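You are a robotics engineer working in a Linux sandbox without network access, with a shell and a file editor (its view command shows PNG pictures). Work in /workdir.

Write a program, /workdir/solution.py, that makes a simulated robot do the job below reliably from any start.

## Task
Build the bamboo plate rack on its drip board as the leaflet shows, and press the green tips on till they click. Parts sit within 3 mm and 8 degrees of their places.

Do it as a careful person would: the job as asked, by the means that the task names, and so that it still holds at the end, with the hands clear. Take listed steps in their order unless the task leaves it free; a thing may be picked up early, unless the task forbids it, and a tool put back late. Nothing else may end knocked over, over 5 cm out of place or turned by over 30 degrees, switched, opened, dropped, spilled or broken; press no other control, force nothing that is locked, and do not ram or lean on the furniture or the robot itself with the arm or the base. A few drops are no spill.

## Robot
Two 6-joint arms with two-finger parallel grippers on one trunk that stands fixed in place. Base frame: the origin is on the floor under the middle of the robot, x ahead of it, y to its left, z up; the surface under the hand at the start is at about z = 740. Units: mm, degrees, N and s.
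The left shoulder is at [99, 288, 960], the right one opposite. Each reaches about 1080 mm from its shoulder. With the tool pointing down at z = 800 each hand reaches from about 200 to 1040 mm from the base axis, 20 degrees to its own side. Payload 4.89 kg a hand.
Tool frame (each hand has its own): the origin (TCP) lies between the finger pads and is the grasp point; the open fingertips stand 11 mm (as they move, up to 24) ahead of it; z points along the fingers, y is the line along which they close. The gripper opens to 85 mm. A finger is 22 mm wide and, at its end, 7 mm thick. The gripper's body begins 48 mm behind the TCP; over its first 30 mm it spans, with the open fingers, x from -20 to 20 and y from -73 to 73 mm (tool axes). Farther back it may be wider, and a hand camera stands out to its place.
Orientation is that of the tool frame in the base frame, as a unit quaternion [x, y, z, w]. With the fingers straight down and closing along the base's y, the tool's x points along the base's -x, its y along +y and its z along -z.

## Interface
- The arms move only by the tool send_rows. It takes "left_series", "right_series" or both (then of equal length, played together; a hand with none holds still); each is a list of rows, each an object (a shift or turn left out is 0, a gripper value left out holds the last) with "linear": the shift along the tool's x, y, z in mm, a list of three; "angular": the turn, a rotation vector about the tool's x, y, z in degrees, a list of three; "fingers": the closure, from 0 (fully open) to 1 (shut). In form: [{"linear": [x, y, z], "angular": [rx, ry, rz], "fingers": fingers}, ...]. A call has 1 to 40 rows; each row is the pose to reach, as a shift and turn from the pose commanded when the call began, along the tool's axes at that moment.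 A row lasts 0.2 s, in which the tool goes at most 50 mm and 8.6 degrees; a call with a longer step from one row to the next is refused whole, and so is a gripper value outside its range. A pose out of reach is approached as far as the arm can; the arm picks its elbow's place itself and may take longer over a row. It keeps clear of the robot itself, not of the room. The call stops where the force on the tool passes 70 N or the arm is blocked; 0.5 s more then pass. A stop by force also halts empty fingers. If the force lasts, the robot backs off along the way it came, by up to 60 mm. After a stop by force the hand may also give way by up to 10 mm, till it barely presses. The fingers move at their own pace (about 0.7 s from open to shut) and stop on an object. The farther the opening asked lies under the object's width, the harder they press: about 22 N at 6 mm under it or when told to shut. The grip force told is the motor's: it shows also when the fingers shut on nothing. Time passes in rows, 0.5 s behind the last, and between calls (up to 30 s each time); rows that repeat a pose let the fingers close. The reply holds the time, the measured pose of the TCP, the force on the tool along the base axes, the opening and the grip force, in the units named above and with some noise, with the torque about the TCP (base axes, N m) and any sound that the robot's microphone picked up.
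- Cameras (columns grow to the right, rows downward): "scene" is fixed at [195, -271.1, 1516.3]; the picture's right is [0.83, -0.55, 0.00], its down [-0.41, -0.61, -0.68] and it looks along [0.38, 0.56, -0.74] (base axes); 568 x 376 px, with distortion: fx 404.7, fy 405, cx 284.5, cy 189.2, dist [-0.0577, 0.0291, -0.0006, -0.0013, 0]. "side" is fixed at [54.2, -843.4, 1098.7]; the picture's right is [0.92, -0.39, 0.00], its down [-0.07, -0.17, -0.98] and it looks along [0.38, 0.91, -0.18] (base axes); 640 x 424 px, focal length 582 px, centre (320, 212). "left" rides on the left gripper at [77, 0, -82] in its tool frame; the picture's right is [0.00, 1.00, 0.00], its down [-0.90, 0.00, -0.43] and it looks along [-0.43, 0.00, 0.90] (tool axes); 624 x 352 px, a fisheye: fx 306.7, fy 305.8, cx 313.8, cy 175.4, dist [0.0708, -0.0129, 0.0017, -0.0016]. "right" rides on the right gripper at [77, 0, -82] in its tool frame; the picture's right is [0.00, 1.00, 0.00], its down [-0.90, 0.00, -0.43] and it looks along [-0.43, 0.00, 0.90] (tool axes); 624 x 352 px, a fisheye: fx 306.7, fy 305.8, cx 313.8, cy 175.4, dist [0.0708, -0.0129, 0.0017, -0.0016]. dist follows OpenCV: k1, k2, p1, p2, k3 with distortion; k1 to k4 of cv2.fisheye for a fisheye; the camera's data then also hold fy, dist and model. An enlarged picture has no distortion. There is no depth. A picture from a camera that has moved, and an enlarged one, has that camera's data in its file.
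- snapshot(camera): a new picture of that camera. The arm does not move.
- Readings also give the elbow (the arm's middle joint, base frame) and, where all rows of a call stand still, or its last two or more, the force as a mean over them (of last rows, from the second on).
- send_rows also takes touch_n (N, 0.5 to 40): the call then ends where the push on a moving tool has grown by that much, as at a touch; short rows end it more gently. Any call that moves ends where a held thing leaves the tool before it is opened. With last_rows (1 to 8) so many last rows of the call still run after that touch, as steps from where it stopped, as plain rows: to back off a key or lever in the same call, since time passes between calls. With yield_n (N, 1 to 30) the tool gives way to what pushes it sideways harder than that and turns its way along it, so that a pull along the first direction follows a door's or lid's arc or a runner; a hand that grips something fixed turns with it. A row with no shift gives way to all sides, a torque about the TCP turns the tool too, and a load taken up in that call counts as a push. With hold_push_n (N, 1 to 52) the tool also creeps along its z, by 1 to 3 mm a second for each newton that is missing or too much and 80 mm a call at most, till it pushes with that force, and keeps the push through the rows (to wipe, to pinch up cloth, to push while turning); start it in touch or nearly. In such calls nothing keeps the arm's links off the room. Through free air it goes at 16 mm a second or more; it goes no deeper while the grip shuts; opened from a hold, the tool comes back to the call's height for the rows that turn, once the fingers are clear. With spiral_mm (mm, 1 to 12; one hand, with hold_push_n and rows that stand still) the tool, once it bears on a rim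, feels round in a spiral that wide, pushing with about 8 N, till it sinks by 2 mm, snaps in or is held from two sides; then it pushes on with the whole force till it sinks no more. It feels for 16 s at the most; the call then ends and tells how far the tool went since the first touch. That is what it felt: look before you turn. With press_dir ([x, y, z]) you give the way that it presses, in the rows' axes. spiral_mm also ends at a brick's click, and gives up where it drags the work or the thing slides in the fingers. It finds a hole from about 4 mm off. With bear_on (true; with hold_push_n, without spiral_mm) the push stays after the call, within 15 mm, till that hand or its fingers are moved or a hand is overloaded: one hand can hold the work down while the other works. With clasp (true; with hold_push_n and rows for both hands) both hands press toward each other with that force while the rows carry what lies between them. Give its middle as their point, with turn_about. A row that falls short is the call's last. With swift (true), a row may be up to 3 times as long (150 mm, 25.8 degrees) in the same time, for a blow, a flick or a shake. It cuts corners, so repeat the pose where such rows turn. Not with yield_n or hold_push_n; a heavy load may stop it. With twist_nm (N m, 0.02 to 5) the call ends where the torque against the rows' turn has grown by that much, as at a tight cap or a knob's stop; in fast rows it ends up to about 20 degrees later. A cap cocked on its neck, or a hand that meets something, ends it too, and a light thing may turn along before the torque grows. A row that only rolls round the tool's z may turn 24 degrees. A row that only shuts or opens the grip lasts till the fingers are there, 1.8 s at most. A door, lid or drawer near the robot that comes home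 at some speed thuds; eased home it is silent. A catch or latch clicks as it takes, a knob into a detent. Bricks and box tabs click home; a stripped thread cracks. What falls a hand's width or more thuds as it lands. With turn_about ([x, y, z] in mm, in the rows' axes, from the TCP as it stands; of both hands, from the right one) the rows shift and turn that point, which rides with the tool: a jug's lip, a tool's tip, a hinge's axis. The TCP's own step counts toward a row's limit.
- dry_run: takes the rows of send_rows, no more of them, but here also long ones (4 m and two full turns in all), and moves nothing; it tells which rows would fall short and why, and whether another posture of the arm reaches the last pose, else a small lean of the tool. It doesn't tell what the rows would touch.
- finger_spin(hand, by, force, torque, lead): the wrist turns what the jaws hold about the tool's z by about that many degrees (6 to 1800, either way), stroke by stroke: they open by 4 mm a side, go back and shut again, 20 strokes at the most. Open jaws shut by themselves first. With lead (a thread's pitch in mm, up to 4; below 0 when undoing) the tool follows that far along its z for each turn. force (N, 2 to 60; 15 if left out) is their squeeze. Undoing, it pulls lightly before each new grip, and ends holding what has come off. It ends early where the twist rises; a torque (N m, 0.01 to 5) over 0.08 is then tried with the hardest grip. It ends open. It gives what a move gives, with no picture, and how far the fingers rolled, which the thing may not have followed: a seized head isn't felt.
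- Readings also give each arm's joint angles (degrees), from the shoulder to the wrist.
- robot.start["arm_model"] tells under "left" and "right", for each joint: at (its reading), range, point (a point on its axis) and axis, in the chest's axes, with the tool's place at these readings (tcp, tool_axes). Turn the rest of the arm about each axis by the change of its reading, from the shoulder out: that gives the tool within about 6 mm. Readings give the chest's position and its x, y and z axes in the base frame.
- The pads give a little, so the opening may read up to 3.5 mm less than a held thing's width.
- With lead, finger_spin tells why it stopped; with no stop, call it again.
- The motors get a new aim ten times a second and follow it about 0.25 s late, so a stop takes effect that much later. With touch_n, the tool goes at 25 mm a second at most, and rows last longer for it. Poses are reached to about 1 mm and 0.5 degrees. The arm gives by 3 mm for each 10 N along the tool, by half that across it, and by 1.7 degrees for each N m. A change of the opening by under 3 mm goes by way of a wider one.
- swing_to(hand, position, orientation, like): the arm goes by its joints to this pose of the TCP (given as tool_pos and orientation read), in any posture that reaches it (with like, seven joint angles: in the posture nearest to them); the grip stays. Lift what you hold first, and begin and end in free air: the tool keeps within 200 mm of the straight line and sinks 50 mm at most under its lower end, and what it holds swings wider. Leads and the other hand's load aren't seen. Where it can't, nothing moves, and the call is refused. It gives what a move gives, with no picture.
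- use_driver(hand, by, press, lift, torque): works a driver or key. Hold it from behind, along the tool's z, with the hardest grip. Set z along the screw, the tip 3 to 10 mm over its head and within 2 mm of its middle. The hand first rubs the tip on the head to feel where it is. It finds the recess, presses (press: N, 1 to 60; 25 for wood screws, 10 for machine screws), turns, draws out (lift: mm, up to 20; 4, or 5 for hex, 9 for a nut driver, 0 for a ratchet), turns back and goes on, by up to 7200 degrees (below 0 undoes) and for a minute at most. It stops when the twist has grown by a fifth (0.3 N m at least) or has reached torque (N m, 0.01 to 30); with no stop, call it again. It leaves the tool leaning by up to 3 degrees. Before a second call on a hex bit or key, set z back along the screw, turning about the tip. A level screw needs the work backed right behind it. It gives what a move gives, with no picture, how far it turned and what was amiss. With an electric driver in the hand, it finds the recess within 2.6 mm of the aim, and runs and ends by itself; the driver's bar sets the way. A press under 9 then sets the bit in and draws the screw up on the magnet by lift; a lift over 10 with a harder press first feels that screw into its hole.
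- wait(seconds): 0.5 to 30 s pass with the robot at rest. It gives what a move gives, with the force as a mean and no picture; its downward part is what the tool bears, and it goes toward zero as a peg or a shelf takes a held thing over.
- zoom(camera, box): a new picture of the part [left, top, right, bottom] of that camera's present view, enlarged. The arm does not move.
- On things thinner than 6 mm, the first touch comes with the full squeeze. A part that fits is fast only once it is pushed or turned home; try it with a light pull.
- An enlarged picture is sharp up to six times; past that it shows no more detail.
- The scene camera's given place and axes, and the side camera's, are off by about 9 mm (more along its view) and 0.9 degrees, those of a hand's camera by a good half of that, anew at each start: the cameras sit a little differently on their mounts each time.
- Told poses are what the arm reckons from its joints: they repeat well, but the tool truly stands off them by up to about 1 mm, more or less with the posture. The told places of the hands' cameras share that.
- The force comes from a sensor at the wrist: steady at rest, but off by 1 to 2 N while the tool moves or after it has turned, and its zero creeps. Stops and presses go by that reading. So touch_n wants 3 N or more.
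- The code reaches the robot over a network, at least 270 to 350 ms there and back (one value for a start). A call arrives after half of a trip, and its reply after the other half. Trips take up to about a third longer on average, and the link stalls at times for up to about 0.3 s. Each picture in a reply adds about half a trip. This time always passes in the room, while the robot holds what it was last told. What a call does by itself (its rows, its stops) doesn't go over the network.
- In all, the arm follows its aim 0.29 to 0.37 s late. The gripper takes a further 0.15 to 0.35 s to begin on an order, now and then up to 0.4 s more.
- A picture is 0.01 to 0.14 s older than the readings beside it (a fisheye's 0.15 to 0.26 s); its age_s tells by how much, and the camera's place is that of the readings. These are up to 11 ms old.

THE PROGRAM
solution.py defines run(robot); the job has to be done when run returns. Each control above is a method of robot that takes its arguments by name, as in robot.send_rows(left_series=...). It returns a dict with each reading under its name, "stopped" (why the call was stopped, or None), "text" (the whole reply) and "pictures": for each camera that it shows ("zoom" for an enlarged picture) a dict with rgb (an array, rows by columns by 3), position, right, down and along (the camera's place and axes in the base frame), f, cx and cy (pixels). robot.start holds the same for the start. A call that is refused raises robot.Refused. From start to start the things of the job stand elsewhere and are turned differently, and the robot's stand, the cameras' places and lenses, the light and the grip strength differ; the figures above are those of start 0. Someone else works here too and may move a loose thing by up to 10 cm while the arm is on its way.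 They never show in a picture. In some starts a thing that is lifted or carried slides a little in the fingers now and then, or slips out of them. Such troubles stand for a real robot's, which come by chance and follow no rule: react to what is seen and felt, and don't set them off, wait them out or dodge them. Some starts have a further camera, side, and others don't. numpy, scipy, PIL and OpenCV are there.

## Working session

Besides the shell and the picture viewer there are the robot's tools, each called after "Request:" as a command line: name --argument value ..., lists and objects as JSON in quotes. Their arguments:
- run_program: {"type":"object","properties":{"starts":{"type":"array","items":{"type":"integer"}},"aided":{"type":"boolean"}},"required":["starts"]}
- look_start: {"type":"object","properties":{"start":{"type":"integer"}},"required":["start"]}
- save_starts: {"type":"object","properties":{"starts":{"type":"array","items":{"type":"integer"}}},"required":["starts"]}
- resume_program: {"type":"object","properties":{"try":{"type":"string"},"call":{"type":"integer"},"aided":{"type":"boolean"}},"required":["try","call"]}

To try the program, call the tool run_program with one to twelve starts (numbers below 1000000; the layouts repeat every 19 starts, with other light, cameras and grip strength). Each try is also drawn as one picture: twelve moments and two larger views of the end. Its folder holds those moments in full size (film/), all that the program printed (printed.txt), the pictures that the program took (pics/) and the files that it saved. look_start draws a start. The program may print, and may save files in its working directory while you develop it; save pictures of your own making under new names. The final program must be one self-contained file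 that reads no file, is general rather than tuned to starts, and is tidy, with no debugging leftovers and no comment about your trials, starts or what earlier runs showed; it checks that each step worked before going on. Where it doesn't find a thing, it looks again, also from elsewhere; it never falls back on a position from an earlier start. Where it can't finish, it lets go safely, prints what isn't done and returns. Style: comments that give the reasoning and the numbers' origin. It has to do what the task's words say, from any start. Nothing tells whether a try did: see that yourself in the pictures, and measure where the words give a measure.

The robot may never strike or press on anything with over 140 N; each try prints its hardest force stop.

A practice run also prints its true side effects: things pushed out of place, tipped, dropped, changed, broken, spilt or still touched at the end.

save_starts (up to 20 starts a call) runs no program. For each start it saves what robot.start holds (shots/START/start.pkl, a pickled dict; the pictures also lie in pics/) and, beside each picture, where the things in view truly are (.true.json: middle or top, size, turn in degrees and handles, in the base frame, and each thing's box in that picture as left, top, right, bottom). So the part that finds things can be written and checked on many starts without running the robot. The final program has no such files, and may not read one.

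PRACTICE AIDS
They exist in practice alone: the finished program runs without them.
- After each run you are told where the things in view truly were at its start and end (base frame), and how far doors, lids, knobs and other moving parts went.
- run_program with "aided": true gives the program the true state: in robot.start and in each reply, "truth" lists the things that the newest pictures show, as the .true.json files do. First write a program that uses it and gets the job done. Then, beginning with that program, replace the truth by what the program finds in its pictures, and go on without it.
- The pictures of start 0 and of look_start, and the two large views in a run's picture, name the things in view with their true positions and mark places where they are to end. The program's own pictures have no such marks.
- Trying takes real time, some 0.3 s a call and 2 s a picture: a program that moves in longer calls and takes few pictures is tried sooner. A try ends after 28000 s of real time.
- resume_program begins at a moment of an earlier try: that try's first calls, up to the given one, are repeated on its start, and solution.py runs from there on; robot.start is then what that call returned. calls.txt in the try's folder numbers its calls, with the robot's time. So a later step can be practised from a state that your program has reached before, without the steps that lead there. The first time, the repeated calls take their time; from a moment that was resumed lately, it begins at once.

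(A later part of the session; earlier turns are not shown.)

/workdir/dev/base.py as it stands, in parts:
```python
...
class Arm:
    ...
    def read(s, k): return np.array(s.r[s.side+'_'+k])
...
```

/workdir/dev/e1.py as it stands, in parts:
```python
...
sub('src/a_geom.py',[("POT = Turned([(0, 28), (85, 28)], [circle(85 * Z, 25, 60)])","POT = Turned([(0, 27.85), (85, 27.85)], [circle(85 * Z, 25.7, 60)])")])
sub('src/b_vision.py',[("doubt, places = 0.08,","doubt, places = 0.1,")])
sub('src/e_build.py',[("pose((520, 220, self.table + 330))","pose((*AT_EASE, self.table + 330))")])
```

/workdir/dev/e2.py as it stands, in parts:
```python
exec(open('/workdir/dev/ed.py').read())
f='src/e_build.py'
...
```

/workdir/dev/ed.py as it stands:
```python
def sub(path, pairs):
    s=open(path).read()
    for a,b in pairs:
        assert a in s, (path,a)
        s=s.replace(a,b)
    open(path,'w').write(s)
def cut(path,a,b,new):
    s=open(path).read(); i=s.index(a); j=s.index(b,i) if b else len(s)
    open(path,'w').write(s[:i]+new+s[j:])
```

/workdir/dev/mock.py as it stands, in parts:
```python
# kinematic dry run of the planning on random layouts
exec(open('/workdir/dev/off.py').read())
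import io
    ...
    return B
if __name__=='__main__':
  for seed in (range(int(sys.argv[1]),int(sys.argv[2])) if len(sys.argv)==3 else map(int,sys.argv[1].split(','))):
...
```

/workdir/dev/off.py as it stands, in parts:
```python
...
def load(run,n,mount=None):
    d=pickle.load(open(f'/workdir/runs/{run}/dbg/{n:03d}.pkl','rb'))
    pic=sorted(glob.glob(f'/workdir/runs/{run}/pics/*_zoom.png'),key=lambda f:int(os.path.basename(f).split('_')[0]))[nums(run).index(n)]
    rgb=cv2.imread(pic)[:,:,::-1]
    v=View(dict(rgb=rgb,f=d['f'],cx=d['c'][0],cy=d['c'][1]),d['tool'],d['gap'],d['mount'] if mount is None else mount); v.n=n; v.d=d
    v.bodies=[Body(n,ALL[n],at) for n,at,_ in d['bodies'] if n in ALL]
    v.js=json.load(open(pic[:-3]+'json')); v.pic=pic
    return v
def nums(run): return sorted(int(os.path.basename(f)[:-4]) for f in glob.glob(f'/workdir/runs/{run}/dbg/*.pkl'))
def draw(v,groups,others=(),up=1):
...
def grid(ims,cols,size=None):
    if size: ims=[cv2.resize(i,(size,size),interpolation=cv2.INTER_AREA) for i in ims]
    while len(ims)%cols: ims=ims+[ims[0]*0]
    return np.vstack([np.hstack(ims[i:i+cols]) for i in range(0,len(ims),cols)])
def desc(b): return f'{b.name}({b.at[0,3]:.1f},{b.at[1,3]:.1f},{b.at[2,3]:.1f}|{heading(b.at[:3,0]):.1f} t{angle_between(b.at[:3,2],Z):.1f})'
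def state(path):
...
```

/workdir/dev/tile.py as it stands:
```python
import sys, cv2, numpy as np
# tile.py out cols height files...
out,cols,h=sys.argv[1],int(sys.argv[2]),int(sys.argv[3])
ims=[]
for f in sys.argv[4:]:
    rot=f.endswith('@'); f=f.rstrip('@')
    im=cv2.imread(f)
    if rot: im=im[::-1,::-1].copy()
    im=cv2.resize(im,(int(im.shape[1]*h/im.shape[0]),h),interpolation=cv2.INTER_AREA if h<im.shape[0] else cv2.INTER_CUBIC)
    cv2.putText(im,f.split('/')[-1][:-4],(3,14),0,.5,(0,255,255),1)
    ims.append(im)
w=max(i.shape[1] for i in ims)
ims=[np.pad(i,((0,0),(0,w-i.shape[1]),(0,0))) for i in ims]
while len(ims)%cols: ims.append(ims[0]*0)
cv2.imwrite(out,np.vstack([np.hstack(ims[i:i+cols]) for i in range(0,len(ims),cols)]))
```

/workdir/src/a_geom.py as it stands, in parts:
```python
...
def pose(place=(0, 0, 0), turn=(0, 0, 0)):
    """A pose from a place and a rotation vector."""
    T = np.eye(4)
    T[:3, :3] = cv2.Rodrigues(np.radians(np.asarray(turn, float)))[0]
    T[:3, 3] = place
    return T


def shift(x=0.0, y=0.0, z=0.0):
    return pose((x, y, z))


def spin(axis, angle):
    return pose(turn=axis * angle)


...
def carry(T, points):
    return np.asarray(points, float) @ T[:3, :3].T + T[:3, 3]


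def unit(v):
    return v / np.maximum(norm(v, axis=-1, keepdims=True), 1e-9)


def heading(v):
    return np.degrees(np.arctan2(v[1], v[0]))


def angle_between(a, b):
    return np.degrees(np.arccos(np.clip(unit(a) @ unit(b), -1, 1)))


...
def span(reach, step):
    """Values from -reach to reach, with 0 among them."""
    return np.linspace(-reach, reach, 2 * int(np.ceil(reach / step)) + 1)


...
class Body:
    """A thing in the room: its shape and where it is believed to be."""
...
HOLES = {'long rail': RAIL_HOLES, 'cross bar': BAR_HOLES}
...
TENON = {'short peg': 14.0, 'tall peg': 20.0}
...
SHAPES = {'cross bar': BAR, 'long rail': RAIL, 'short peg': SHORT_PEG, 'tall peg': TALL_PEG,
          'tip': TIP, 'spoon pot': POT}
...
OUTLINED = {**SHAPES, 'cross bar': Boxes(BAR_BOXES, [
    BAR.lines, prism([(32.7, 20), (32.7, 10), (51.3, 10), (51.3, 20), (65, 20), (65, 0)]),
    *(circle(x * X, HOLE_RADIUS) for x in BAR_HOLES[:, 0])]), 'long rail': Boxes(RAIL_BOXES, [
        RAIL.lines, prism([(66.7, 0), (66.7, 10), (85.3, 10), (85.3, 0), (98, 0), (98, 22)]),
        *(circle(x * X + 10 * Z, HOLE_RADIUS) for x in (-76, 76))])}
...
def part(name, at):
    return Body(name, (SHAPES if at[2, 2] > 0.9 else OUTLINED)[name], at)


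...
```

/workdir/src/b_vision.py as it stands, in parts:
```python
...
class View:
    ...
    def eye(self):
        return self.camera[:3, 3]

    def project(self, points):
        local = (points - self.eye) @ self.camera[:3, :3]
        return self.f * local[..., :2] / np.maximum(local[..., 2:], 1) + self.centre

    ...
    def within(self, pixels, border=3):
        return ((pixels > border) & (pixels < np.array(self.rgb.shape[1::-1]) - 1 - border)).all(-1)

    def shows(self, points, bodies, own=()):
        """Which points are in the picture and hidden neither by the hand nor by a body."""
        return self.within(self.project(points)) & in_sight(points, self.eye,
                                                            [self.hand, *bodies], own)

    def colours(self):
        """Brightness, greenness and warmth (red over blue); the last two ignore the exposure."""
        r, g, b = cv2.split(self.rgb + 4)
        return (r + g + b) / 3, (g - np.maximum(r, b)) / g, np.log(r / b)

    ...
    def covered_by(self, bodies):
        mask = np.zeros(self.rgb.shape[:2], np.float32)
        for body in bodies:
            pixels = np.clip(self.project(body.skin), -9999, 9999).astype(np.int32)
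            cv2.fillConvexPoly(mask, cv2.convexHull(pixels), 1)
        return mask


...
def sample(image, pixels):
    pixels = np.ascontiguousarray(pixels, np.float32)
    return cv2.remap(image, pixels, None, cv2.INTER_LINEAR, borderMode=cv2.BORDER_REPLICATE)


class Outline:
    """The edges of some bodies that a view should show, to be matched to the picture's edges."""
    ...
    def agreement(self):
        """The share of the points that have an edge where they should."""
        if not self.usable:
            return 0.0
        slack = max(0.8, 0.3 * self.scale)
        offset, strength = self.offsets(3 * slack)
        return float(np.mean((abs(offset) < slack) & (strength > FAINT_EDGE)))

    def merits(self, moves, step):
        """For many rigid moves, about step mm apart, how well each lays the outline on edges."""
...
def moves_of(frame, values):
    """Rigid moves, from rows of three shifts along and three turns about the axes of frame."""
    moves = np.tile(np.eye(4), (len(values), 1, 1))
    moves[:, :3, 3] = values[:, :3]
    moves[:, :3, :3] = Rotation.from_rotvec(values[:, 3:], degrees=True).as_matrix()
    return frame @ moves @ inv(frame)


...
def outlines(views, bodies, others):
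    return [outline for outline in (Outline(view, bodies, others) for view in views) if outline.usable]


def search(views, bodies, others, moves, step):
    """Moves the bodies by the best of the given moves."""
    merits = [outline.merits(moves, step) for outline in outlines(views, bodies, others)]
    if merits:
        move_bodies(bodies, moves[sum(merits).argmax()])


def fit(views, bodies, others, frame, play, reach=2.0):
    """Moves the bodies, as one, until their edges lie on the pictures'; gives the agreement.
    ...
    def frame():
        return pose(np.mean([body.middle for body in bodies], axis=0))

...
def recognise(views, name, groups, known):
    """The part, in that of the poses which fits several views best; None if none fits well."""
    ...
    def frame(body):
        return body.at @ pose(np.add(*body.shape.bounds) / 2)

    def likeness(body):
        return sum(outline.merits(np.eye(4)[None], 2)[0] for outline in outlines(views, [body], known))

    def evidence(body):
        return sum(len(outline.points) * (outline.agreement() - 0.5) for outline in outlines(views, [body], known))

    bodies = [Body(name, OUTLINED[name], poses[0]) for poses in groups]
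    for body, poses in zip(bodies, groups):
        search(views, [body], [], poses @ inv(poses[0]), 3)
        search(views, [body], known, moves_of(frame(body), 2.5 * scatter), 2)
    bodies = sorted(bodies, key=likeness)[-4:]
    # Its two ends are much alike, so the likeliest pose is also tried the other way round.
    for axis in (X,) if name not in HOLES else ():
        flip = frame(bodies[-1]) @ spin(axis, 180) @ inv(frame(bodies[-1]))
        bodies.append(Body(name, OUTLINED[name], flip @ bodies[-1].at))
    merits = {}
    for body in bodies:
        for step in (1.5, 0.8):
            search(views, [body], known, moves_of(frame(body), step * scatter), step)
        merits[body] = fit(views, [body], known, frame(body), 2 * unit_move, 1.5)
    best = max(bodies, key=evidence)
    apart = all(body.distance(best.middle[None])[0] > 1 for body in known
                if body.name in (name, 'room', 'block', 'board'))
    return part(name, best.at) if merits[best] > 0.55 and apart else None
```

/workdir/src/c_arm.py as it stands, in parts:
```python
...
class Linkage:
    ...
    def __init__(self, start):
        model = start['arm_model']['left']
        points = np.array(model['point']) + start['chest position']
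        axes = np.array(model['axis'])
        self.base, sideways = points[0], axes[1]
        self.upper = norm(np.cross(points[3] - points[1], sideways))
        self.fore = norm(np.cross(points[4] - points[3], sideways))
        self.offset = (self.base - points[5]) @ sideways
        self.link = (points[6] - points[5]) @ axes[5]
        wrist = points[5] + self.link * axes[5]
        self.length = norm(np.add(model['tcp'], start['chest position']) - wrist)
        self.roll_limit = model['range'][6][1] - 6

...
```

```bash
cd /workdir; for s in 154 160 165 166 169; do echo "=== $s"; grep -n -B3 "Trying" runs/019_start$s/log.txt | grep -v "fit v" | grep "Trying\|==\|plan\| c[0-9]" | cut -c1-200 | head -9; grep -n "examine\|TRUTH\|survey" runs/019_start$s/log.txt | cut -c1-330 | head -12; done
```

```text
=== 154
67-  . c102 t207.1 n7 {'touch_n': 5} p [814.0, 150.0, 765.7] y-86.27 F [0.2, -0.3, -0.2] gap 38.4 
68-  . c103 t208.7 n1  p [813.9, 150.0, 765.7] y-86.27 F [0.2, 0.1, -0.2] gap 18.0 
69-  . c105 t211.6 n13  p [814.2, 150.0, 795.6] y-86.27 F [0.2, -0.3, -0.3] gap 0.0 stopped in row 1 (left hand): the held thing left the tool; the commanded pose is now the measured one
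70:Trying again: stopped in row 1 (left hand): the held thing left the tool; the commanded pose is now the measured one
101-  . c150 t337.6 n7 {'touch_n': 5} p [448.8, 31.0, 766.8] y-140.59 F [0.0, 0.0, -0.1] gap 38.4 
102-  . c151 t339.8 n1  p [448.7, 31.2, 766.8] y-140.59 F [-0.4, 0.1, 0.7] gap 18.0 
103-  . c153 t342.8 n11  p [448.7, 31.0, 796.7] y-140.59 F [0.1, 0.1, -0.8] gap 0.0 stopped in row 1 (left hand): the held thing left the tool; the commanded pose is now the measured one
104:Trying again: stopped in row 1 (left hand): the held thing left the tool; the commanded pose is now the measured one
11:  . survey [] ['long rail(575.7,230.4,740.0|100.3 t0.0)', 'long rail(814.5,149.6,740.0|93.8 t0.0)', 'cross bar(430.5,476.8,740.0|-165.4 t0.0)', 'spoon pot(607.6,442.6,740.0|-0.0 t0.0)', 'cross bar(729.5,438.4,740.0|149.8 t0.0)', 'tip(484.4,340.6,740.0|-0.0 t0.0)', 'tip(606.7,-79.0,740.0|-0.0 t0.0)', 'tip(414.4,162.3,740.0|-0.
77:  . examine long rail(794.0,146.1,738.0|94.0 t0.0) long rail(805.2,149.4,749.1|93.2 t90.0)
111:  . examine long rail(431.7,49.5,738.0|40.0 t0.0) long rail(440.0,41.7,751.3|39.7 t98.2)
=== 160
35-  . c53 t117.5 n5  p [699.3, 366.6, 806.1] y-0.34 F [-0.3, 0.0, -0.1] gap 0.0 stopped in row 1 (left hand): the held thing left the tool; the commanded pose is now the measured one
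36:Trying again: stopped in row 1 (left hand): the held thing left the tool; the commanded pose is now the measured one
11:  . survey [] ['long rail(533.4,339.0,739.6|-98.5 t0.0)', 'long rail(421.7,282.5,739.6|132.9 t0.0)', 'cross bar(449.4,518.0,739.6|158.6 t0.0)', 'cross bar(705.9,484.6,739.6|-173.0 t0.0)', 'tip(774.7,310.3,739.6|0.0 t0.0)', 'tip(698.0,-16.6,739.6|-0.0 t0.0)', 'tip(549.3,109.6,739.6|0.0 t0.0)', 'tip(464.2,20.6,739.6|0.0 t0.0)',
43:  . examine cross bar(702.0,365.9,738.6|179.5 t0.0) cross bar(699.9,366.0,750.9|179.5 t0.2)
=== 165
251-  . c265 t567.6 n10 {'touch_n': 5} p [707.1, 42.9, 857.4] y44.82 F [0.1, 0.0, 0.0] gap 24.4 
252-  . c266 t569.2 n1  p [707.1, 42.9, 857.3] y44.82 F [-0.5, 0.1, -0.5] gap 12.0 
253-  . c268 t575.1 n20  p [829.7, 257.3, 1010.9] y47.03 F [0.0, 0.1, -0.6] gap 0.0 heard: thud | stopped in row 16 (left hand): the held thing left the tool; the commanded pose is now the measured on
254:Trying again: stopped in row 16 (left hand): the held thing left the tool; the commanded pose is now the measured one
11:  . survey [] ['long rail(604.9,288.7,739.5|-109.9 t0.0)', 'long rail(511.1,359.9,739.5|-105.2 t0.0)', 'cross bar(560.6,550.7,739.5|-157.5 t0.0)', 'tip(657.2,-10.5,739.5|-0.0 t0.0)', 'spoon pot(609.3,469.1,739.5|-0.0 t0.0)', 'tip(534.4,179.8,739.5|0.0 t0.0)', 'cross bar(777.5,487.6,739.5|133.8 t0.0)', 'tip(846.4,98.4,739.5|0.
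260:  . examine tall peg(864.4,148.4,745.5|90.0 t90.0) False
264:  . examine tall peg(859.0,138.6,745.5|90.0 t90.0) False
268:  . examine tall peg(563.2,97.3,745.5|2.0 t90.0) False
272:  . examine tall peg(411.6,227.4,745.5|94.0 t90.0) False
276:  . examine tall peg(479.3,160.1,745.5|86.0 t90.0) False
277:  . examine tall peg(688.4,-189.1,745.5|162.0 t90.0) False
281:  . examine tall peg(344.3,-91.0,745.5|90.0 t90.0) False
282:  . examine tall peg(573.3,-195.9,745.5|4.0 t90.0) False
283:  . examine tall peg(800.0,-195.8,745.5|176.0 t90.0) False
284:  . examine tall peg(809.7,-194.3,745.5|178.0 t90.0) False
285:  . examine tall peg(617.0,-208.6,745.5|10.0 t90.0) False
=== 166
262-== tip call 305 t=610.7
263-  . plan tip(806.3,152.4,740.2|0.0 t0.0) w17 cost 0 yaw 45 lean [ 0. -0.] at [-0.  -0.  26.4] to seat
265:Trying again: the tip is not where it was
11:  . survey [] ['long rail(476.3,376.6,740.2|-164.3 t0.0)', 'long rail(436.1,172.9,740.2|-176.9 t0.0)', 'cross bar(746.2,526.9,740.2|-179.8 t0.0)', 'cross bar(741.5,451.5,740.2|-170.7 t0.0)', 'tip(806.3,152.4,740.2|0.0 t0.0)', 'tip(643.8,-12.8,740.2|-0.0 t0.0)', 'spoon pot(528.4,484.1,740.2|-0.0 t0.0)', 'tip(426.5,38.1,740.2|-
273:  . examine tip(805.1,92.4,740.4|0.0 t0.0) tip(805.2,92.3,740.2|4.4 t0.2)
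=== 169
72-  . plan NONE tip(805.4,-113.0,739.1|0.0 t0.0)
73:Trying again: the tip is out of the reach of the fingers
74-  . plan NONE tip(805.4,-113.0,739.1|0.0 t0.0)
75:Trying again: the tip is out of the reach of the fingers
76-  . plan NONE tip(805.4,-113.0,739.1|0.0 t0.0)
77:Trying again: the tip is out of the reach of the fingers
78-  . plan NONE tip(805.4,-113.0,739.1|0.0 t0.0)
79:Trying again: the tip is out of the reach of the fingers
80-  . plan NONE tip(805.4,-113.0,739.1|0.0 t0.0)
11:  . survey [] ['long rail(559.5,203.3,739.1|-103.5 t0.0)', 'long rail(491.8,321.9,739.1|-95.6 t0.0)', 'cross bar(680.2,479.9,739.1|-151.3 t0.0)', 'cross bar(521.8,481.6,739.1|-155.4 t0.0)', 'tip(505.9,-60.5,739.1|-0.0 t0.0)', 'tip(457.9,99.5,739.1|-0.0 t0.0)', 'tip(411.6,30.3,739.1|-0.0 t0.0)', 'spoon pot(377.6,181.9,739.1|-0
```

```bash
cd /workdir && ls runs/019_start165/film runs/019_start169/film; python3 dev/tile.py /tmp/a.png 2 420 $(ls runs/019_start165/film/* | tail -1) $(ls runs/019_start169/film/* | tail -1)
```

```text
runs/019_start165/film:
00_0s.png
01_49s.png
02_104s.png
03_164s.png
04_260s.png
05_410s.png
06_638s.png
07_794s.png
08_983s.png
09_1213s.png
10_1497s.png
11_1817s.png

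runs/019_start169/film:
00_0s.png
01_38s.png
02_71s.png
03_108s.png
04_154s.png
05_195s.png
06_274s.png
07_340s.png
08_468s.png
09_653s.png
10_725s.png
11_829s.png
```

View /tmp/a.png

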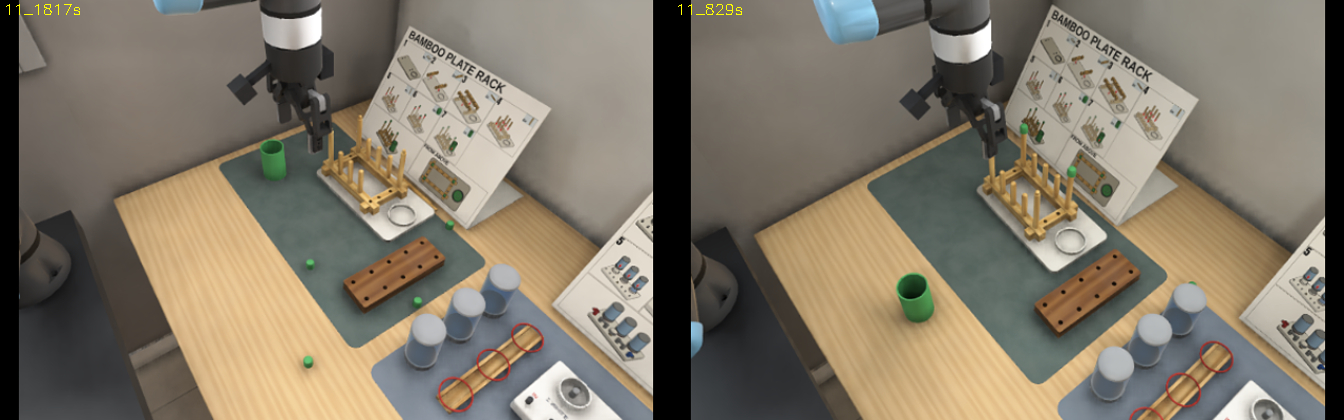

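```bash
cd /workdir && cat > dev/t17.py <<'E'
exec(open('/workdir/dev/off.py').read())
run=sys.argv[1]; a=int(sys.argv[2]); n=int(sys.argv[3])
ns=[k for k in nums(run) if k>=a][:n]
ims=[]
for k in ns:
    im=draw(load(run,k),[]); im=cv2.resize(im,(624,624)); cv2.putText(im,str(k),(5,35),0,1.2,(0,0,255),2); ims.append(im)
cv2.imwrite('/tmp/b.png',grid(ims,4 if n>6 else 3,310 if n>6 else 420))
E
python3 dev/t17.py 019_start165 268 12
```

```text
(no output)
```

View /tmp/b.png

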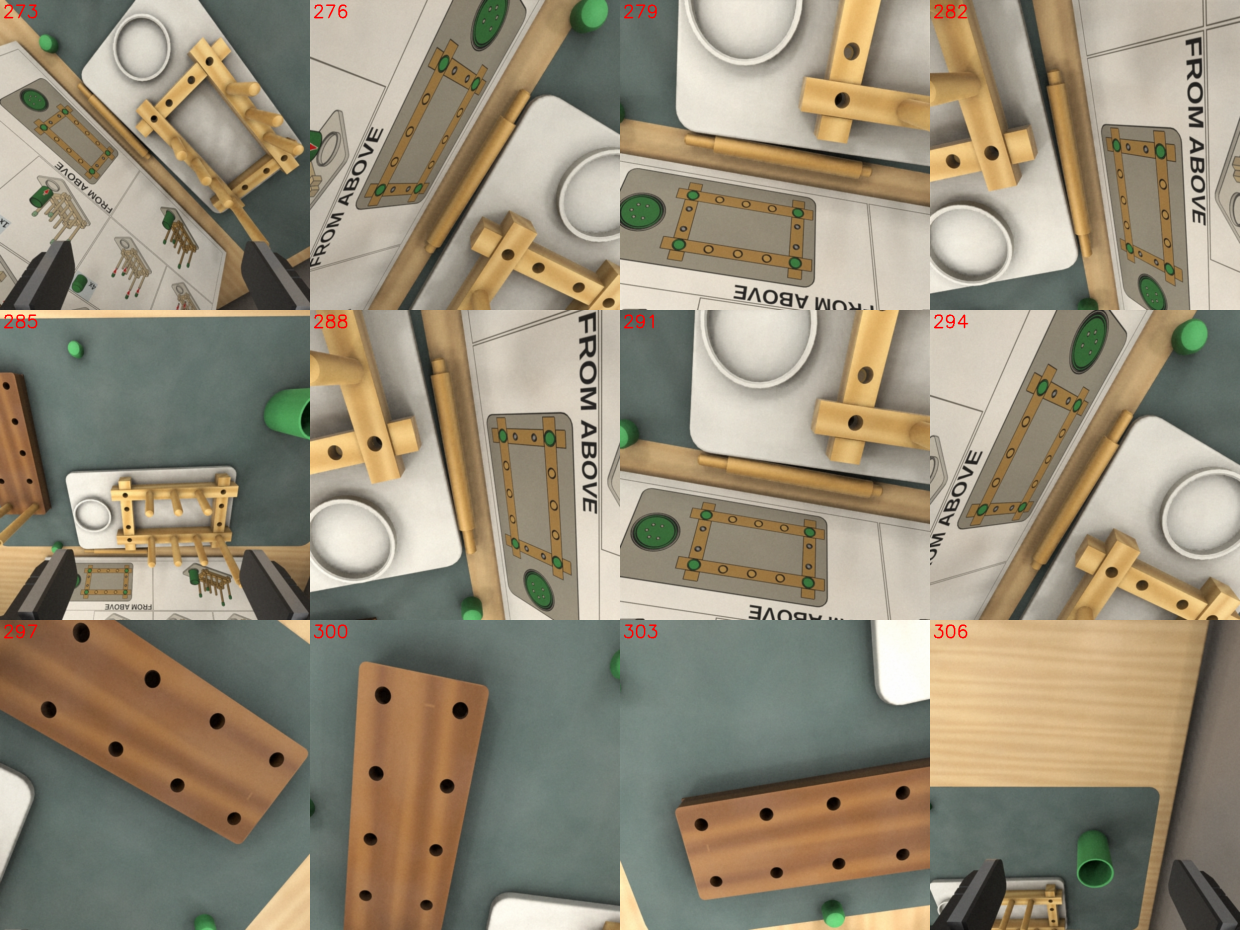

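```bash
cd /workdir && cat > dev/t18.py <<'E'
exec(open('/workdir/dev/off.py').read())
run='019_start169'
ims=[]
for k in nums(run)[:20]:
    v=load(run,k); p=v.project(np.array([805.4,-113,748.]))
    if v.within(p,20): 
        print(k,p, carry(inv(v.d['mat']),[805.4,-113,740]) if v.d['mat'] is not None else ''); im=draw(v,[]); im=cv2.resize(im,(624,624)); cv2.putText(im,str(k),(5,35),0,1.2,(0,0,255),2); ims.append(im)
cv2.imwrite('/tmp/b.png',grid(ims[-2:],2))
run='019_start165'
vs=[load(run,k) for k in (276,279,282)]
known=vs[0].bodies
for sgn in (1,-1):
    b=part('tall peg',pose((854.5,213,746),90*Z)@spin(Y,90*sgn)@shift(z=-64))
    r=recognise(vs,'tall peg',[b.at[None]],known)
    fr=b.at@shift(z=64)
    m=fit(vs,[b],known,fr,(2,2,2,2,2,0),3); print(r and desc(r),desc(b),m,[round(o.agreement(),2) for o in outlines(vs,[b],known)])
    cv2.imwrite(f'/tmp/c{sgn}.png',grid([draw(v,[[b]],known) for v in vs],3,480))
E
python3 dev/t18.py
```

```text
4 [149.65 327.7 ] 
25 [151.03 325.29] [ 187.31 -345.11    0.  ]
31 [532.79 436.66] [ 182.19 -342.72    0.92]
43 [379.72 496.94] [ 182.19 -342.72    0.92]
None tall peg(853.8,148.9,743.5|89.7 t88.9) 0.5894073145172997 [0.79, 0.54, 0.44]
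None tall peg(855.2,277.1,746.1|80.8 t90.0) 0.5422293504410586 [0.64, 0.54, 0.44]
```

View /tmp/b.png

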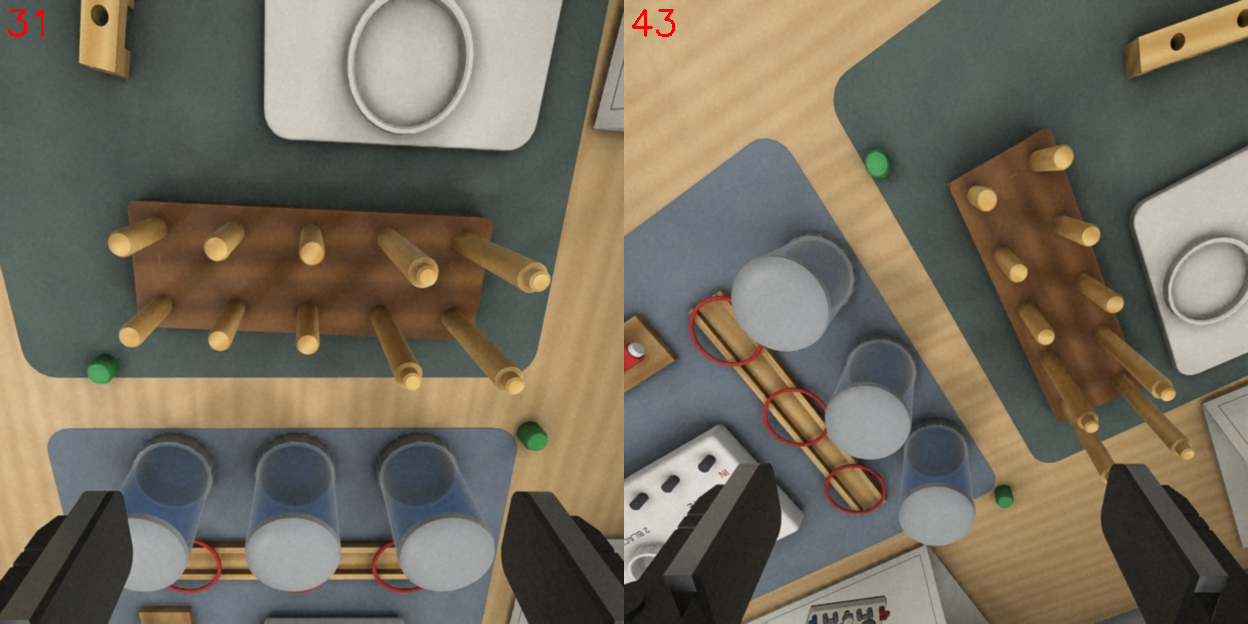

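```bash
cd /workdir && cat > dev/t19.py <<'E'
exec(open('/workdir/dev/off.py').read())
seen={}
for f in sorted(glob.glob('runs/01[679]*/dbg/state_00_*.st'))[::-1]:
    run=f.split('/')[1]; s=int(run.split('start')[1])%19
    seen.setdefault(s,(run,f))
ims=[]
for s,(run,f) in sorted(seen.items()):
    B=state(f)
    print(s,' '.join(f"({carry(inv(B.mat),b.middle)[0]:.0f},{carry(inv(B.mat),b.middle)[1]:.0f})" for b in B.loose if b.name=='tip'))
    js=json.load(open(glob.glob(f'shots/{s}/pics/*scene.json')[0])); im=cv2.imread(glob.glob(f'shots/{s}/pics/*scene.png')[0])
    R=np.array([js[k] for k in('right','down','along')]); K=np.array([[js['f'],0,js['cx']],[0,js.get('fy',js['f']),js['cy']],[0,0,1]])
    g=np.stack(np.meshgrid(np.arange(400,-460,-3.),np.arange(-250,-760,-3.),[0.],indexing='ij'),-1)[:,:,0]
    P=(carry(B.mat,g)-js['position'])@R.T
    px=cv2.projectPoints(P.reshape(-1,3),np.zeros(3),np.zeros(3),K,np.array(js['dist']))[0].reshape(*g.shape[:2],2)
    o=cv2.remap(im,px.astype(np.float32),None,cv2.INTER_LINEAR); cv2.putText(o,str(s),(5,280),0,.6,(0,0,255),2); ims.append(o)
cv2.imwrite('/tmp/b.png',grid(ims,7))
E
python3 dev/t19.py
```

```text
0 (-69,49) (102,-293) (42,-297) (-224,-325)
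1 (-165,-177) (-253,8) (-124,35) (-208,-82)
2 (-190,110) (-67,-310) (-260,-69) (138,-283)
3 (-1,226) (-152,-158) (-209,82) (181,-282)
4 (-35,-292) (-104,-192) (-125,-99) (-274,-119)
5 (79,-241) (-156,-118) (-184,123) (-230,25)
6 (158,-3) (-88,-114) (-134,-143) (-257,-36)
7 (-80,-230) (-162,-137) (108,-293) (-195,-278)
8 (150,32) (75,-295) (-75,-169) (-159,-259)
10 (-113,-253) (-121,-39) (-129,-104) (-87,11)
11 (-56,-124) (-59,-78) (-74,49) (-190,-341)
12 (-86,-287) (-153,-123) (-194,31) (-10,-304)
13 (-16,-291) (-139,-101) (173,-181) (-251,-275)
14 (133,-128) (-29,-293) (-247,-243) (158,-297)
15 (-131,-247) (-131,-99) (-139,-39) (-180,-26)
17 (-117,-291) (-166,-131) (-212,-200) (182,-343)
18 (-156,-259) (-1,-300) (-205,-184) (156,-314)
```

View /tmp/b.png

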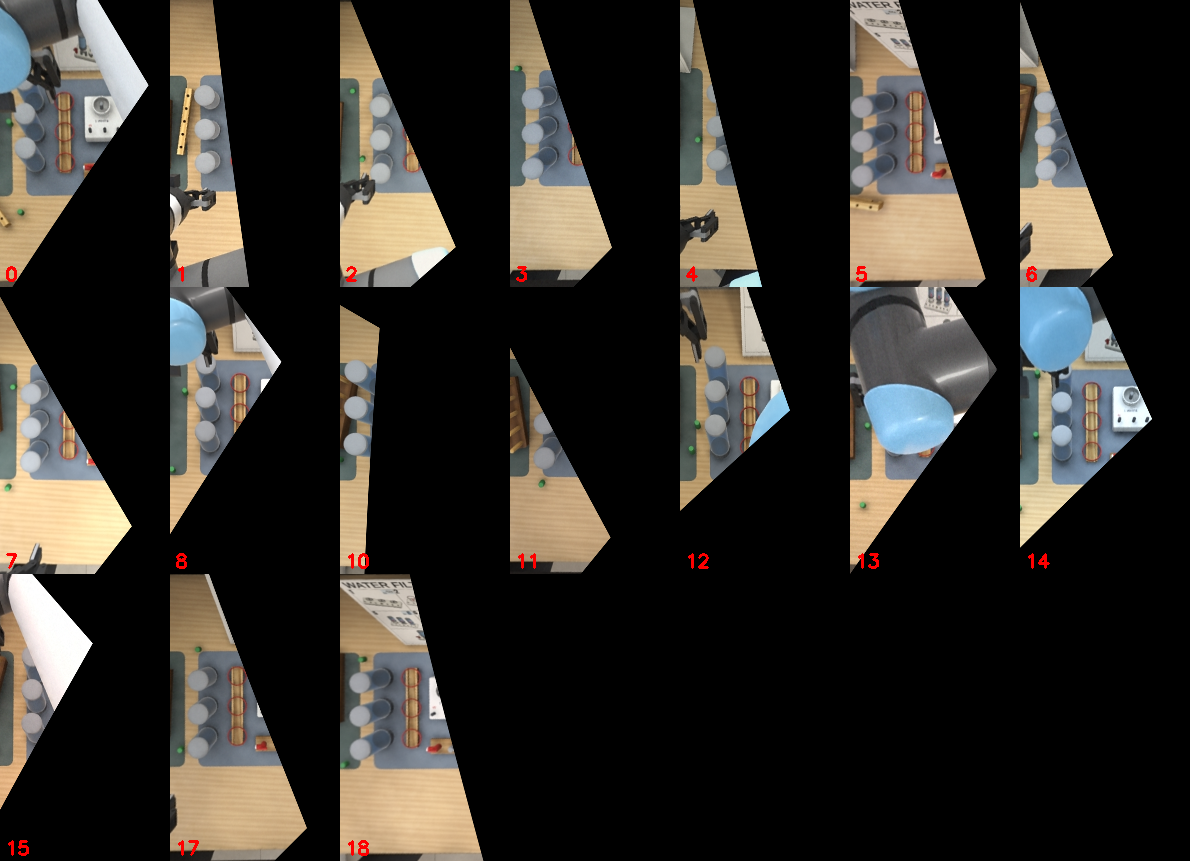

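View /tmp/c1.png

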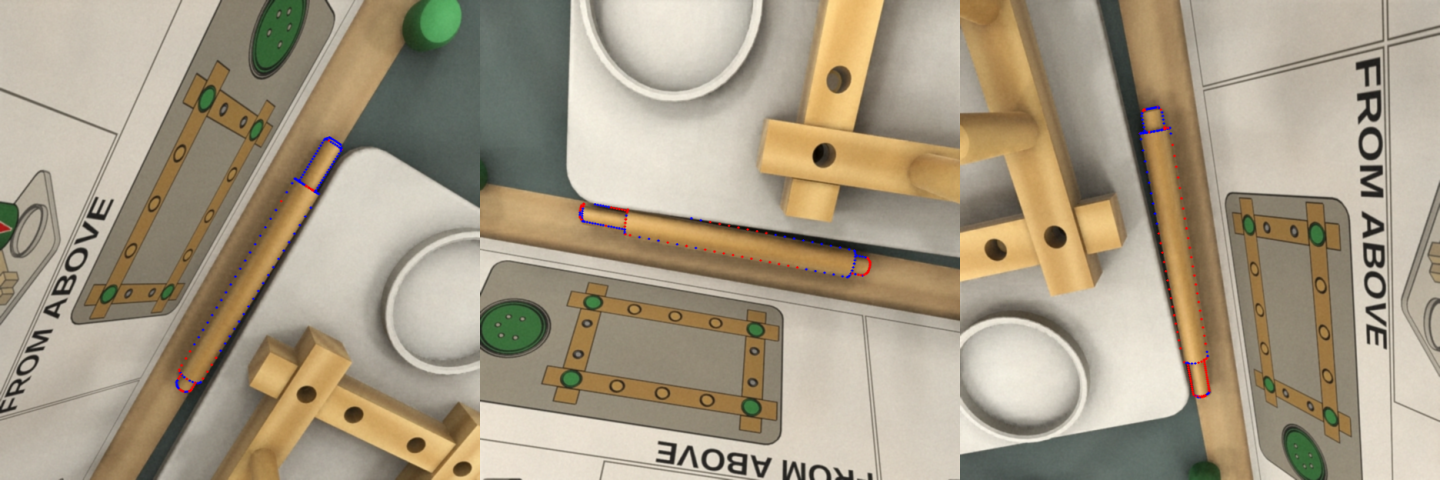

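```bash
cd /workdir && cat > dev/t20.py <<'E'
# replay the examine calls of a run
exec(open('/workdir/dev/off.py').read())
import re
def cases(run):
    N=nums(run); last=None; out=[]
    for l in open(f'runs/{run}/log.txt'):
        m=re.match(r'  \. fit v(\d+) ',l)
        if m: last=int(m[1])
        m=re.match(r'  \. examine ([a-z ]+)\(([-\d.]+),([-\d.]+),([-\d.]+)\|([-\d.]+) t([\d.]+)\) (.*)',l)
        if m and last:
            i=N.index(last); out.append((m[1],[float(x) for x in m.groups()[1:6]],N[i:i+3],m[7])); last=None
    return out
def groups_for(name,r,view):
    low,high=SHAPES[name].bounds
    if name in HOLES: att=[spin(X, roll) for roll in (0, 90, 180, 270)]; slopes=span(.5,.05)
    elif name in TENON: att=[spin(Y, 90), spin(Y, -90)]; slopes=span(.8,.08)
    else: att=[np.eye(4), spin(Y, 180)] + [spin(Z, a) @ spin(Y, 90) for a in range(0, 360, 20)]; slopes=[0]
    spot=part(name,pose(r[:3],r[3]*Z)@att[0]).middle; sight=Z
    lines = [unit(carry(spin(Z, r[3]), X) + slope * sight) for slope in sorted(slopes, key=abs)]
    frames = np.array([pose(spot + up * sight + on * line, heading(line) * Z) @ spin(Y, angle_between(line, Z) - 90) for line in lines for up in np.arange(0, 58, 3) for on in (0, -4, 4, -8, 8, -12, 12)])
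    return [frames @ t @ pose(-(low + high) / 2) for t in att]
if __name__=='__main__':
  for run in sys.argv[1:]:
    for name,r,ns,res in cases(run)[:int(os.environ.get('N',14))]:
        vs=[load(run,k) for k in ns]; known=vs[0].bodies
        log=[]
        b=recognise(vs,name,groups_for(name,r,vs[0]),known)
        print(run,ns,name,r[:2],res[:50],'->',b and desc(b),np.round(log,2))
E
python3 - <<'E'
exec(open('/workdir/dev/ed.py').read())
f='src/b_vision.py'
cut(f,'    def evidence(body):','    bodies = [Body(name, OUTLINED','''    def agreement(body):
        """The arm is off by up to 1 mm, differently in each view, so each is fitted by itself."""
        return np.mean([fit([view], [Body(name, body.shape, body.at)], known, frame(body), (1, 1, 1, 0, 0, 0), 1.2)
                        for view in views if Outline(view, [body], known).usable] or 0)

''')
cut(f,'    merits = {}\n','    apart = all','''    merits = {}
    for body in bodies:
        for step in (1.5, 0.8):
            search(views, [body], known, moves_of(frame(body), step * scatter), step)
        fit(views, [body], known, frame(body), 2 * unit_move, 1.5)
        merits[body] = agreement(body)
        log.append((merits[body], likeness(body)))
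    best = max(bodies, key=merits.get)
''')
E
python3 dev/t20.py 019_start165 019_start154 019_start160 019_start166 017_start143 2>&1 | tr -s ' ' | tr -d '\n' | sed 's/0[0-9][0-9]_start/\n/g' | cut -c1-260
```

```text
165 [276, 279, 282] tall peg [864.4, 148.4] False -> None [[0.36 0.99] [0.35 1.02] [0.36 0.99]]
165 [288, 291, 294] tall peg [859.0, 138.6] False -> None [[0.37 1.04] [0.44 0.99] [0.37 1.03]]
165 [297, 300, 303] tall peg [563.2, 97.3] False -> None [[0.31 0.71] [0.39 1.27] [0.44 1.19]]
165 [309, 312, 315] tall peg [411.6, 227.4] False -> None [[0.14 0.09] [0.11 0.12] [0.15 0.11]]
165 [318, 321, 324] tall peg [479.3, 160.1] False -> None [[0.1 0.3 ] [0.12 0.55] [0.11 0.46]]
165 [330, 333, 336] tall peg [344.3, -91.0] False -> None [[0.13 0.1 ] [0.13 0.11] [0.13 0.12]]
165 [348, 351, 354] tall peg [640.3, 97.7] False -> None [[0.17 0.41] [0.32 0.75] [0.9 1.32]]
165 [360, 363, 366] tall peg [855.1, 400.4] False -> None [[0.19 0.65] [0.19 0.64] [0.21 0.65]]
165 [369, 372, 376] tall peg [862.3, 467.7] False -> None [[0.16 0.51] [0.15 0.53] [0.17 0.5 ]]
165 [382, 385, 388] tall peg [862.2, 445.8] False -> None [[0.17 0.53] [0.16 0.55] [0.15 0.53]]
165 [391, 394, 397] tall peg [849.7, 478.5] False -> None [[0.13 0.26] [0.18 0.33] [0.17 0.27]]
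165 [403, 406, 409] tall peg [863.2, 123.0] False -> None [[0.35 0.88] [0.39 1.03] [0.39 0.91]]
165 [412, 415, 418] tall peg [892.9, 17.5] False -> None [[0.13 0.29] [0.15 0.34] [0.14 0.26]]
165 [424, 427, 431] tall peg [410.2, 471.1] False -> None [[0.15 0.15] [0.21 0.27] [0.17 0.19]]
154 [113, 116, 119] long rail [794.0, 146.1] long rail(805.2,149.4,749.1|93.2 t90.0) -> long rail(805.2,149.4,749.1|93.2 t90.0) [[0.41 1.2 ] [0.44 1.33] [0.59 1.8 ] [0.79 2.29]]
154 [161, 164, 167] long rail [431.7, 49.5] long rail(440.0,41.7,751.3|39.7 t98.2) -> long rail(440.0,41.7,751.4|39.8 t98.2) [[0.33 0.91] [0.45 1.25] [0.53 1.59] [0.79 2.11]]
160 [61, 64, 67] cross bar [702.0, 365.9] cross bar(699.9,366.0,750.9|179.5 t0.2) -> cross bar(699.9,366.0,750.9|179.5 t0.2) [[0.46 1.28] [0.39 1.3 ] [0.41 1.66] [0.98 2.3 ]]
166 [316, 319, 322] tip [805.1, 92.4] tip(805.2,92.3,740.2|4.4 t0.2) -> tip(805.2,92.3,740.2|4.4 t0.2) [[0.34 0.91] [0.34 0.92] [0.26 1.15] [0.9 1.92] [0.33 1.09]]
143 [292, 295, 298] tall peg [381.9, 125.7] tall peg(471.3,215.4,745.1|135.1 t90.1) -> tall peg(471.3,215.4,745.2|135.2 t90.1) [[0.8 1.41] [0.39 1.29] [0.5 1.24]]
```

```bash
cd /workdir && cat > dev/t21.py <<'E'
exec(open('/workdir/dev/off.py').read())
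ims=[]
for run,k in (('019_start165',273),('019_start165',279),('019_start154',161),('017_start143',295)):
    v=load(run,k); br,g,w=v.colours()
    ims+=[cv2.resize(draw(v,[]),(624,624)),cv2.resize(cv2.applyColorMap(np.clip(w/1.4*255,0,255).astype(np.uint8),cv2.COLORMAP_TURBO),(624,624))]
cv2.imwrite('/tmp/b.png',grid(ims,4,330))
E
python3 dev/t21.py
```

```text
(no output)
```

View /tmp/b.png

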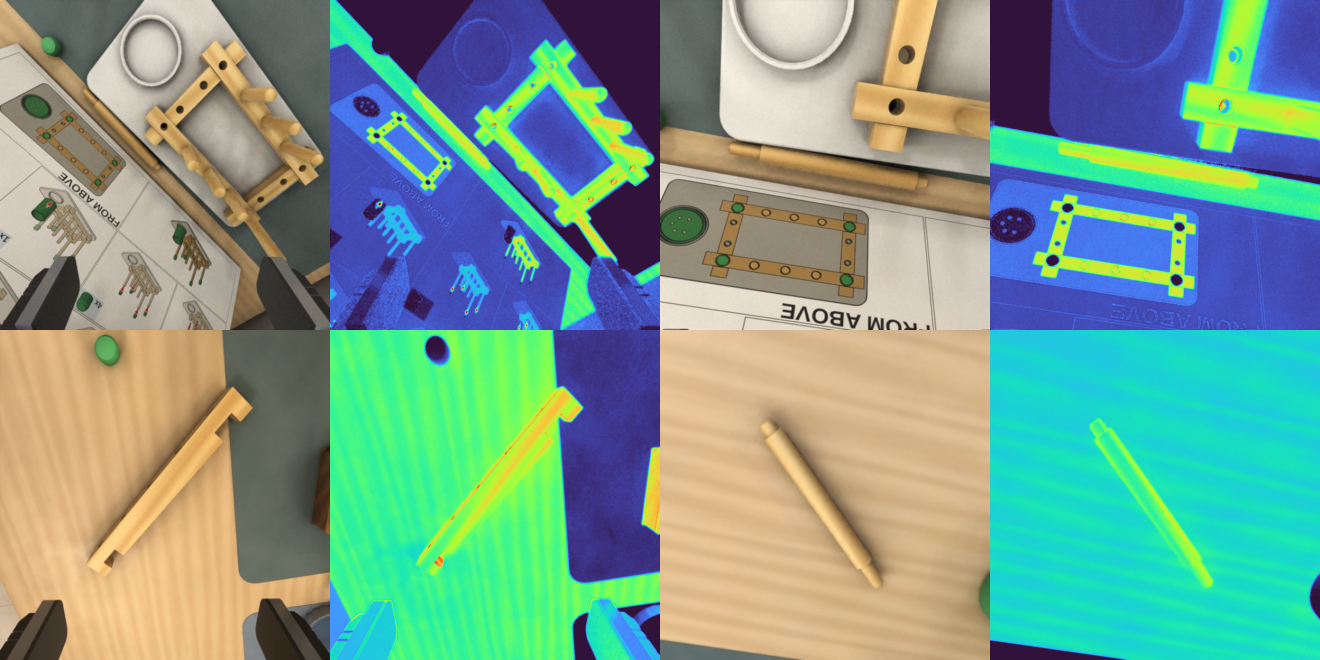

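```bash
cd /workdir && cat > dev/t21.py <<'E'
exec(open('/workdir/dev/off.py').read())
ims=[]
for run,k in (('019_start165',273),('019_start154',161),('017_start143',295),('019_start169',31),('019_start157',0),('019_start170',0),('019_start163',0),('017_start137',0)):
    if not k: k=nums(run)[8]
    v=load(run,k); r,g,b=cv2.split(v.rgb+4); y=np.log(g/b)-.6*np.log(r/g)
    y-=np.median(y)
    ims+=[cv2.resize(draw(v,[]),(624,624)),cv2.resize(cv2.applyColorMap(np.clip((y+.15)/.55*255,0,255).astype(np.uint8),cv2.COLORMAP_TURBO),(624,624))]
cv2.imwrite('/tmp/b.png',grid(ims,4,300))
E
python3 dev/t21.py
```

```text
(no output)
```

View /tmp/b.png

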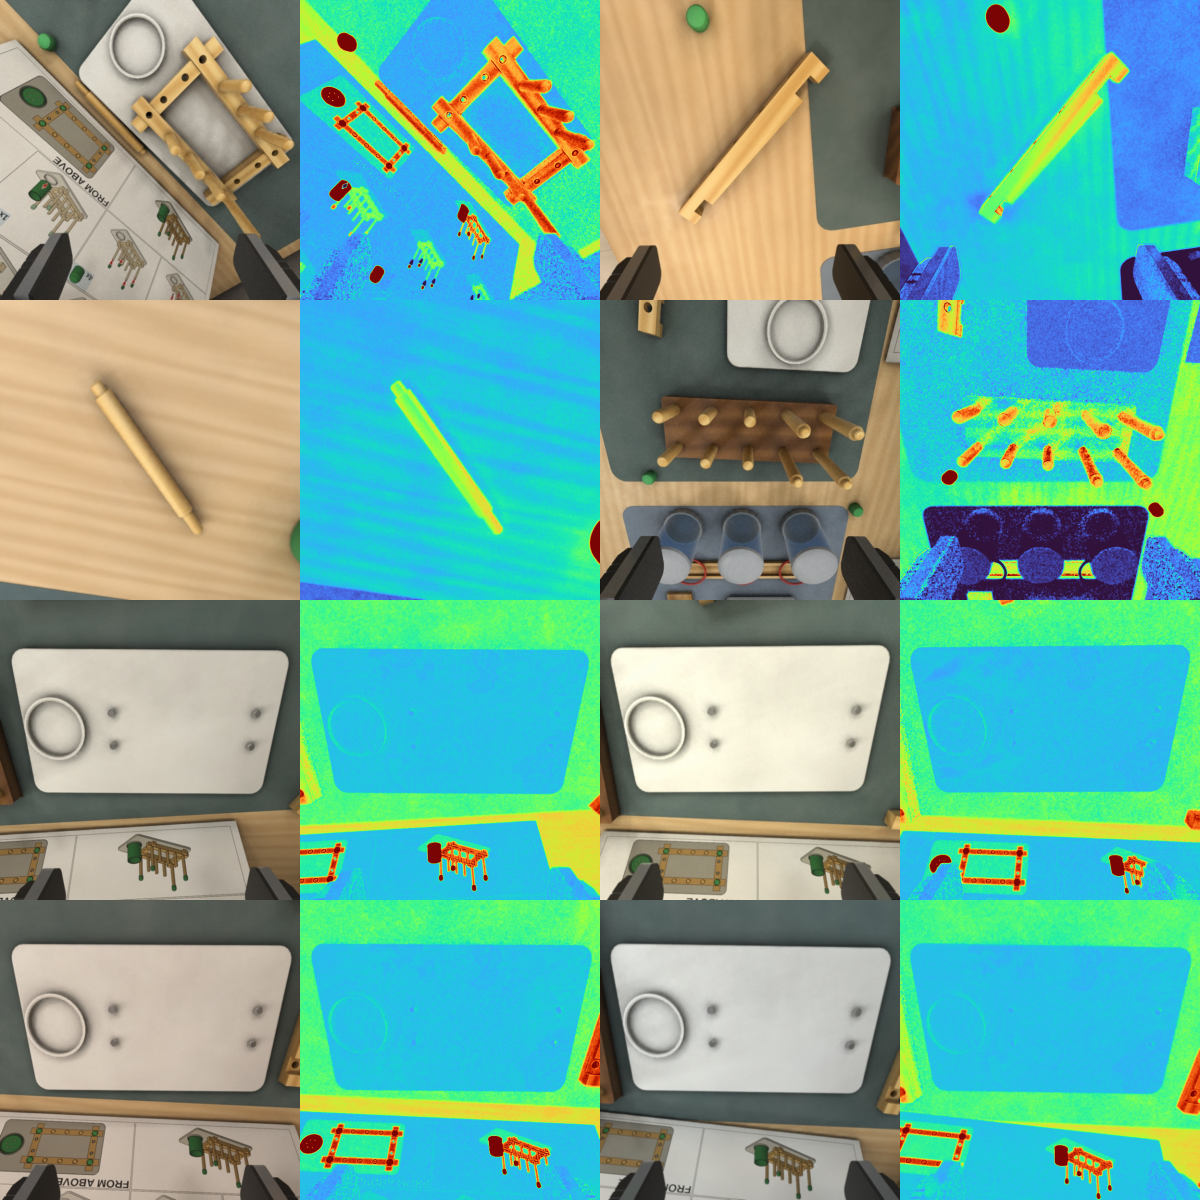

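```bash
cd /workdir && cat > dev/t22.py <<'E'
exec(open('/workdir/dev/off.py').read())
for run in sorted(os.listdir('runs')):
    if run[:3] not in ('017','019') or len(nums(run))<30: continue
    yb=[];yt=[]
    for k in nums(run)[9::3][:18]:
        v=load(run,k); r,g,b=cv2.split(v.rgb+4); y=np.log(g/b)-.7*np.log(r/g)
        if not v.bodies: continue
        wood=[b for b in v.bodies if b.name in (*HOLES,*TENON)]
        br,gr,w=v.colours()
        m=(cv2.erode(v.covered_by(wood),np.ones((5,5)))>0)&(w>.4)
        if m.sum()>500: yb.append(np.percentile(y[m],(10,50)))
        pts=carry(v.d['mat'],np.array(list(itertools.product(range(-400,-185,10),range(-300,300,10),[0]))+list(itertools.product(range(-170,170,5),[-315,-325],[0]))+list(itertools.product([183],range(-300,300,5),[0]))))
        pts=pts[v.shows(pts,v.bodies)]
        if len(pts)>30: yt.append(np.percentile(sample(y,v.project(pts)[None]),(50,90)))
    yb=np.array(yb);yt=np.array(yt)
    print(run,'bamboo p10',np.percentile(yb[:,0],(0,50)),'med',np.percentile(yb[:,1],(0,50,100)),'table med',np.percentile(yt[:,0],(0,50,100)),'p90',yt[:,1].max().round(2))
E
python3 dev/t22.py
```

```text
017_start134 bamboo p10 [0.2  0.28] med [0.29 0.33 0.35] table med [0.16 0.18 0.19] p90 0.31Traceback (most recent call last):
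  File "/workdir/dev/t22.py", line 16, in <module>
    print(run,'bamboo p10',np.percentile(yb[:,0],(0,50)),'med',np.percentile(yb[:,1],(0,50,100)),'table med',np.percentile(yt[:,0],(0,50,100)),'p90',yt[:,1].max().round(2))
                                         ~~^^^^^
IndexError: too many indices for array: array is 1-dimensional, but 2 were indexed
```

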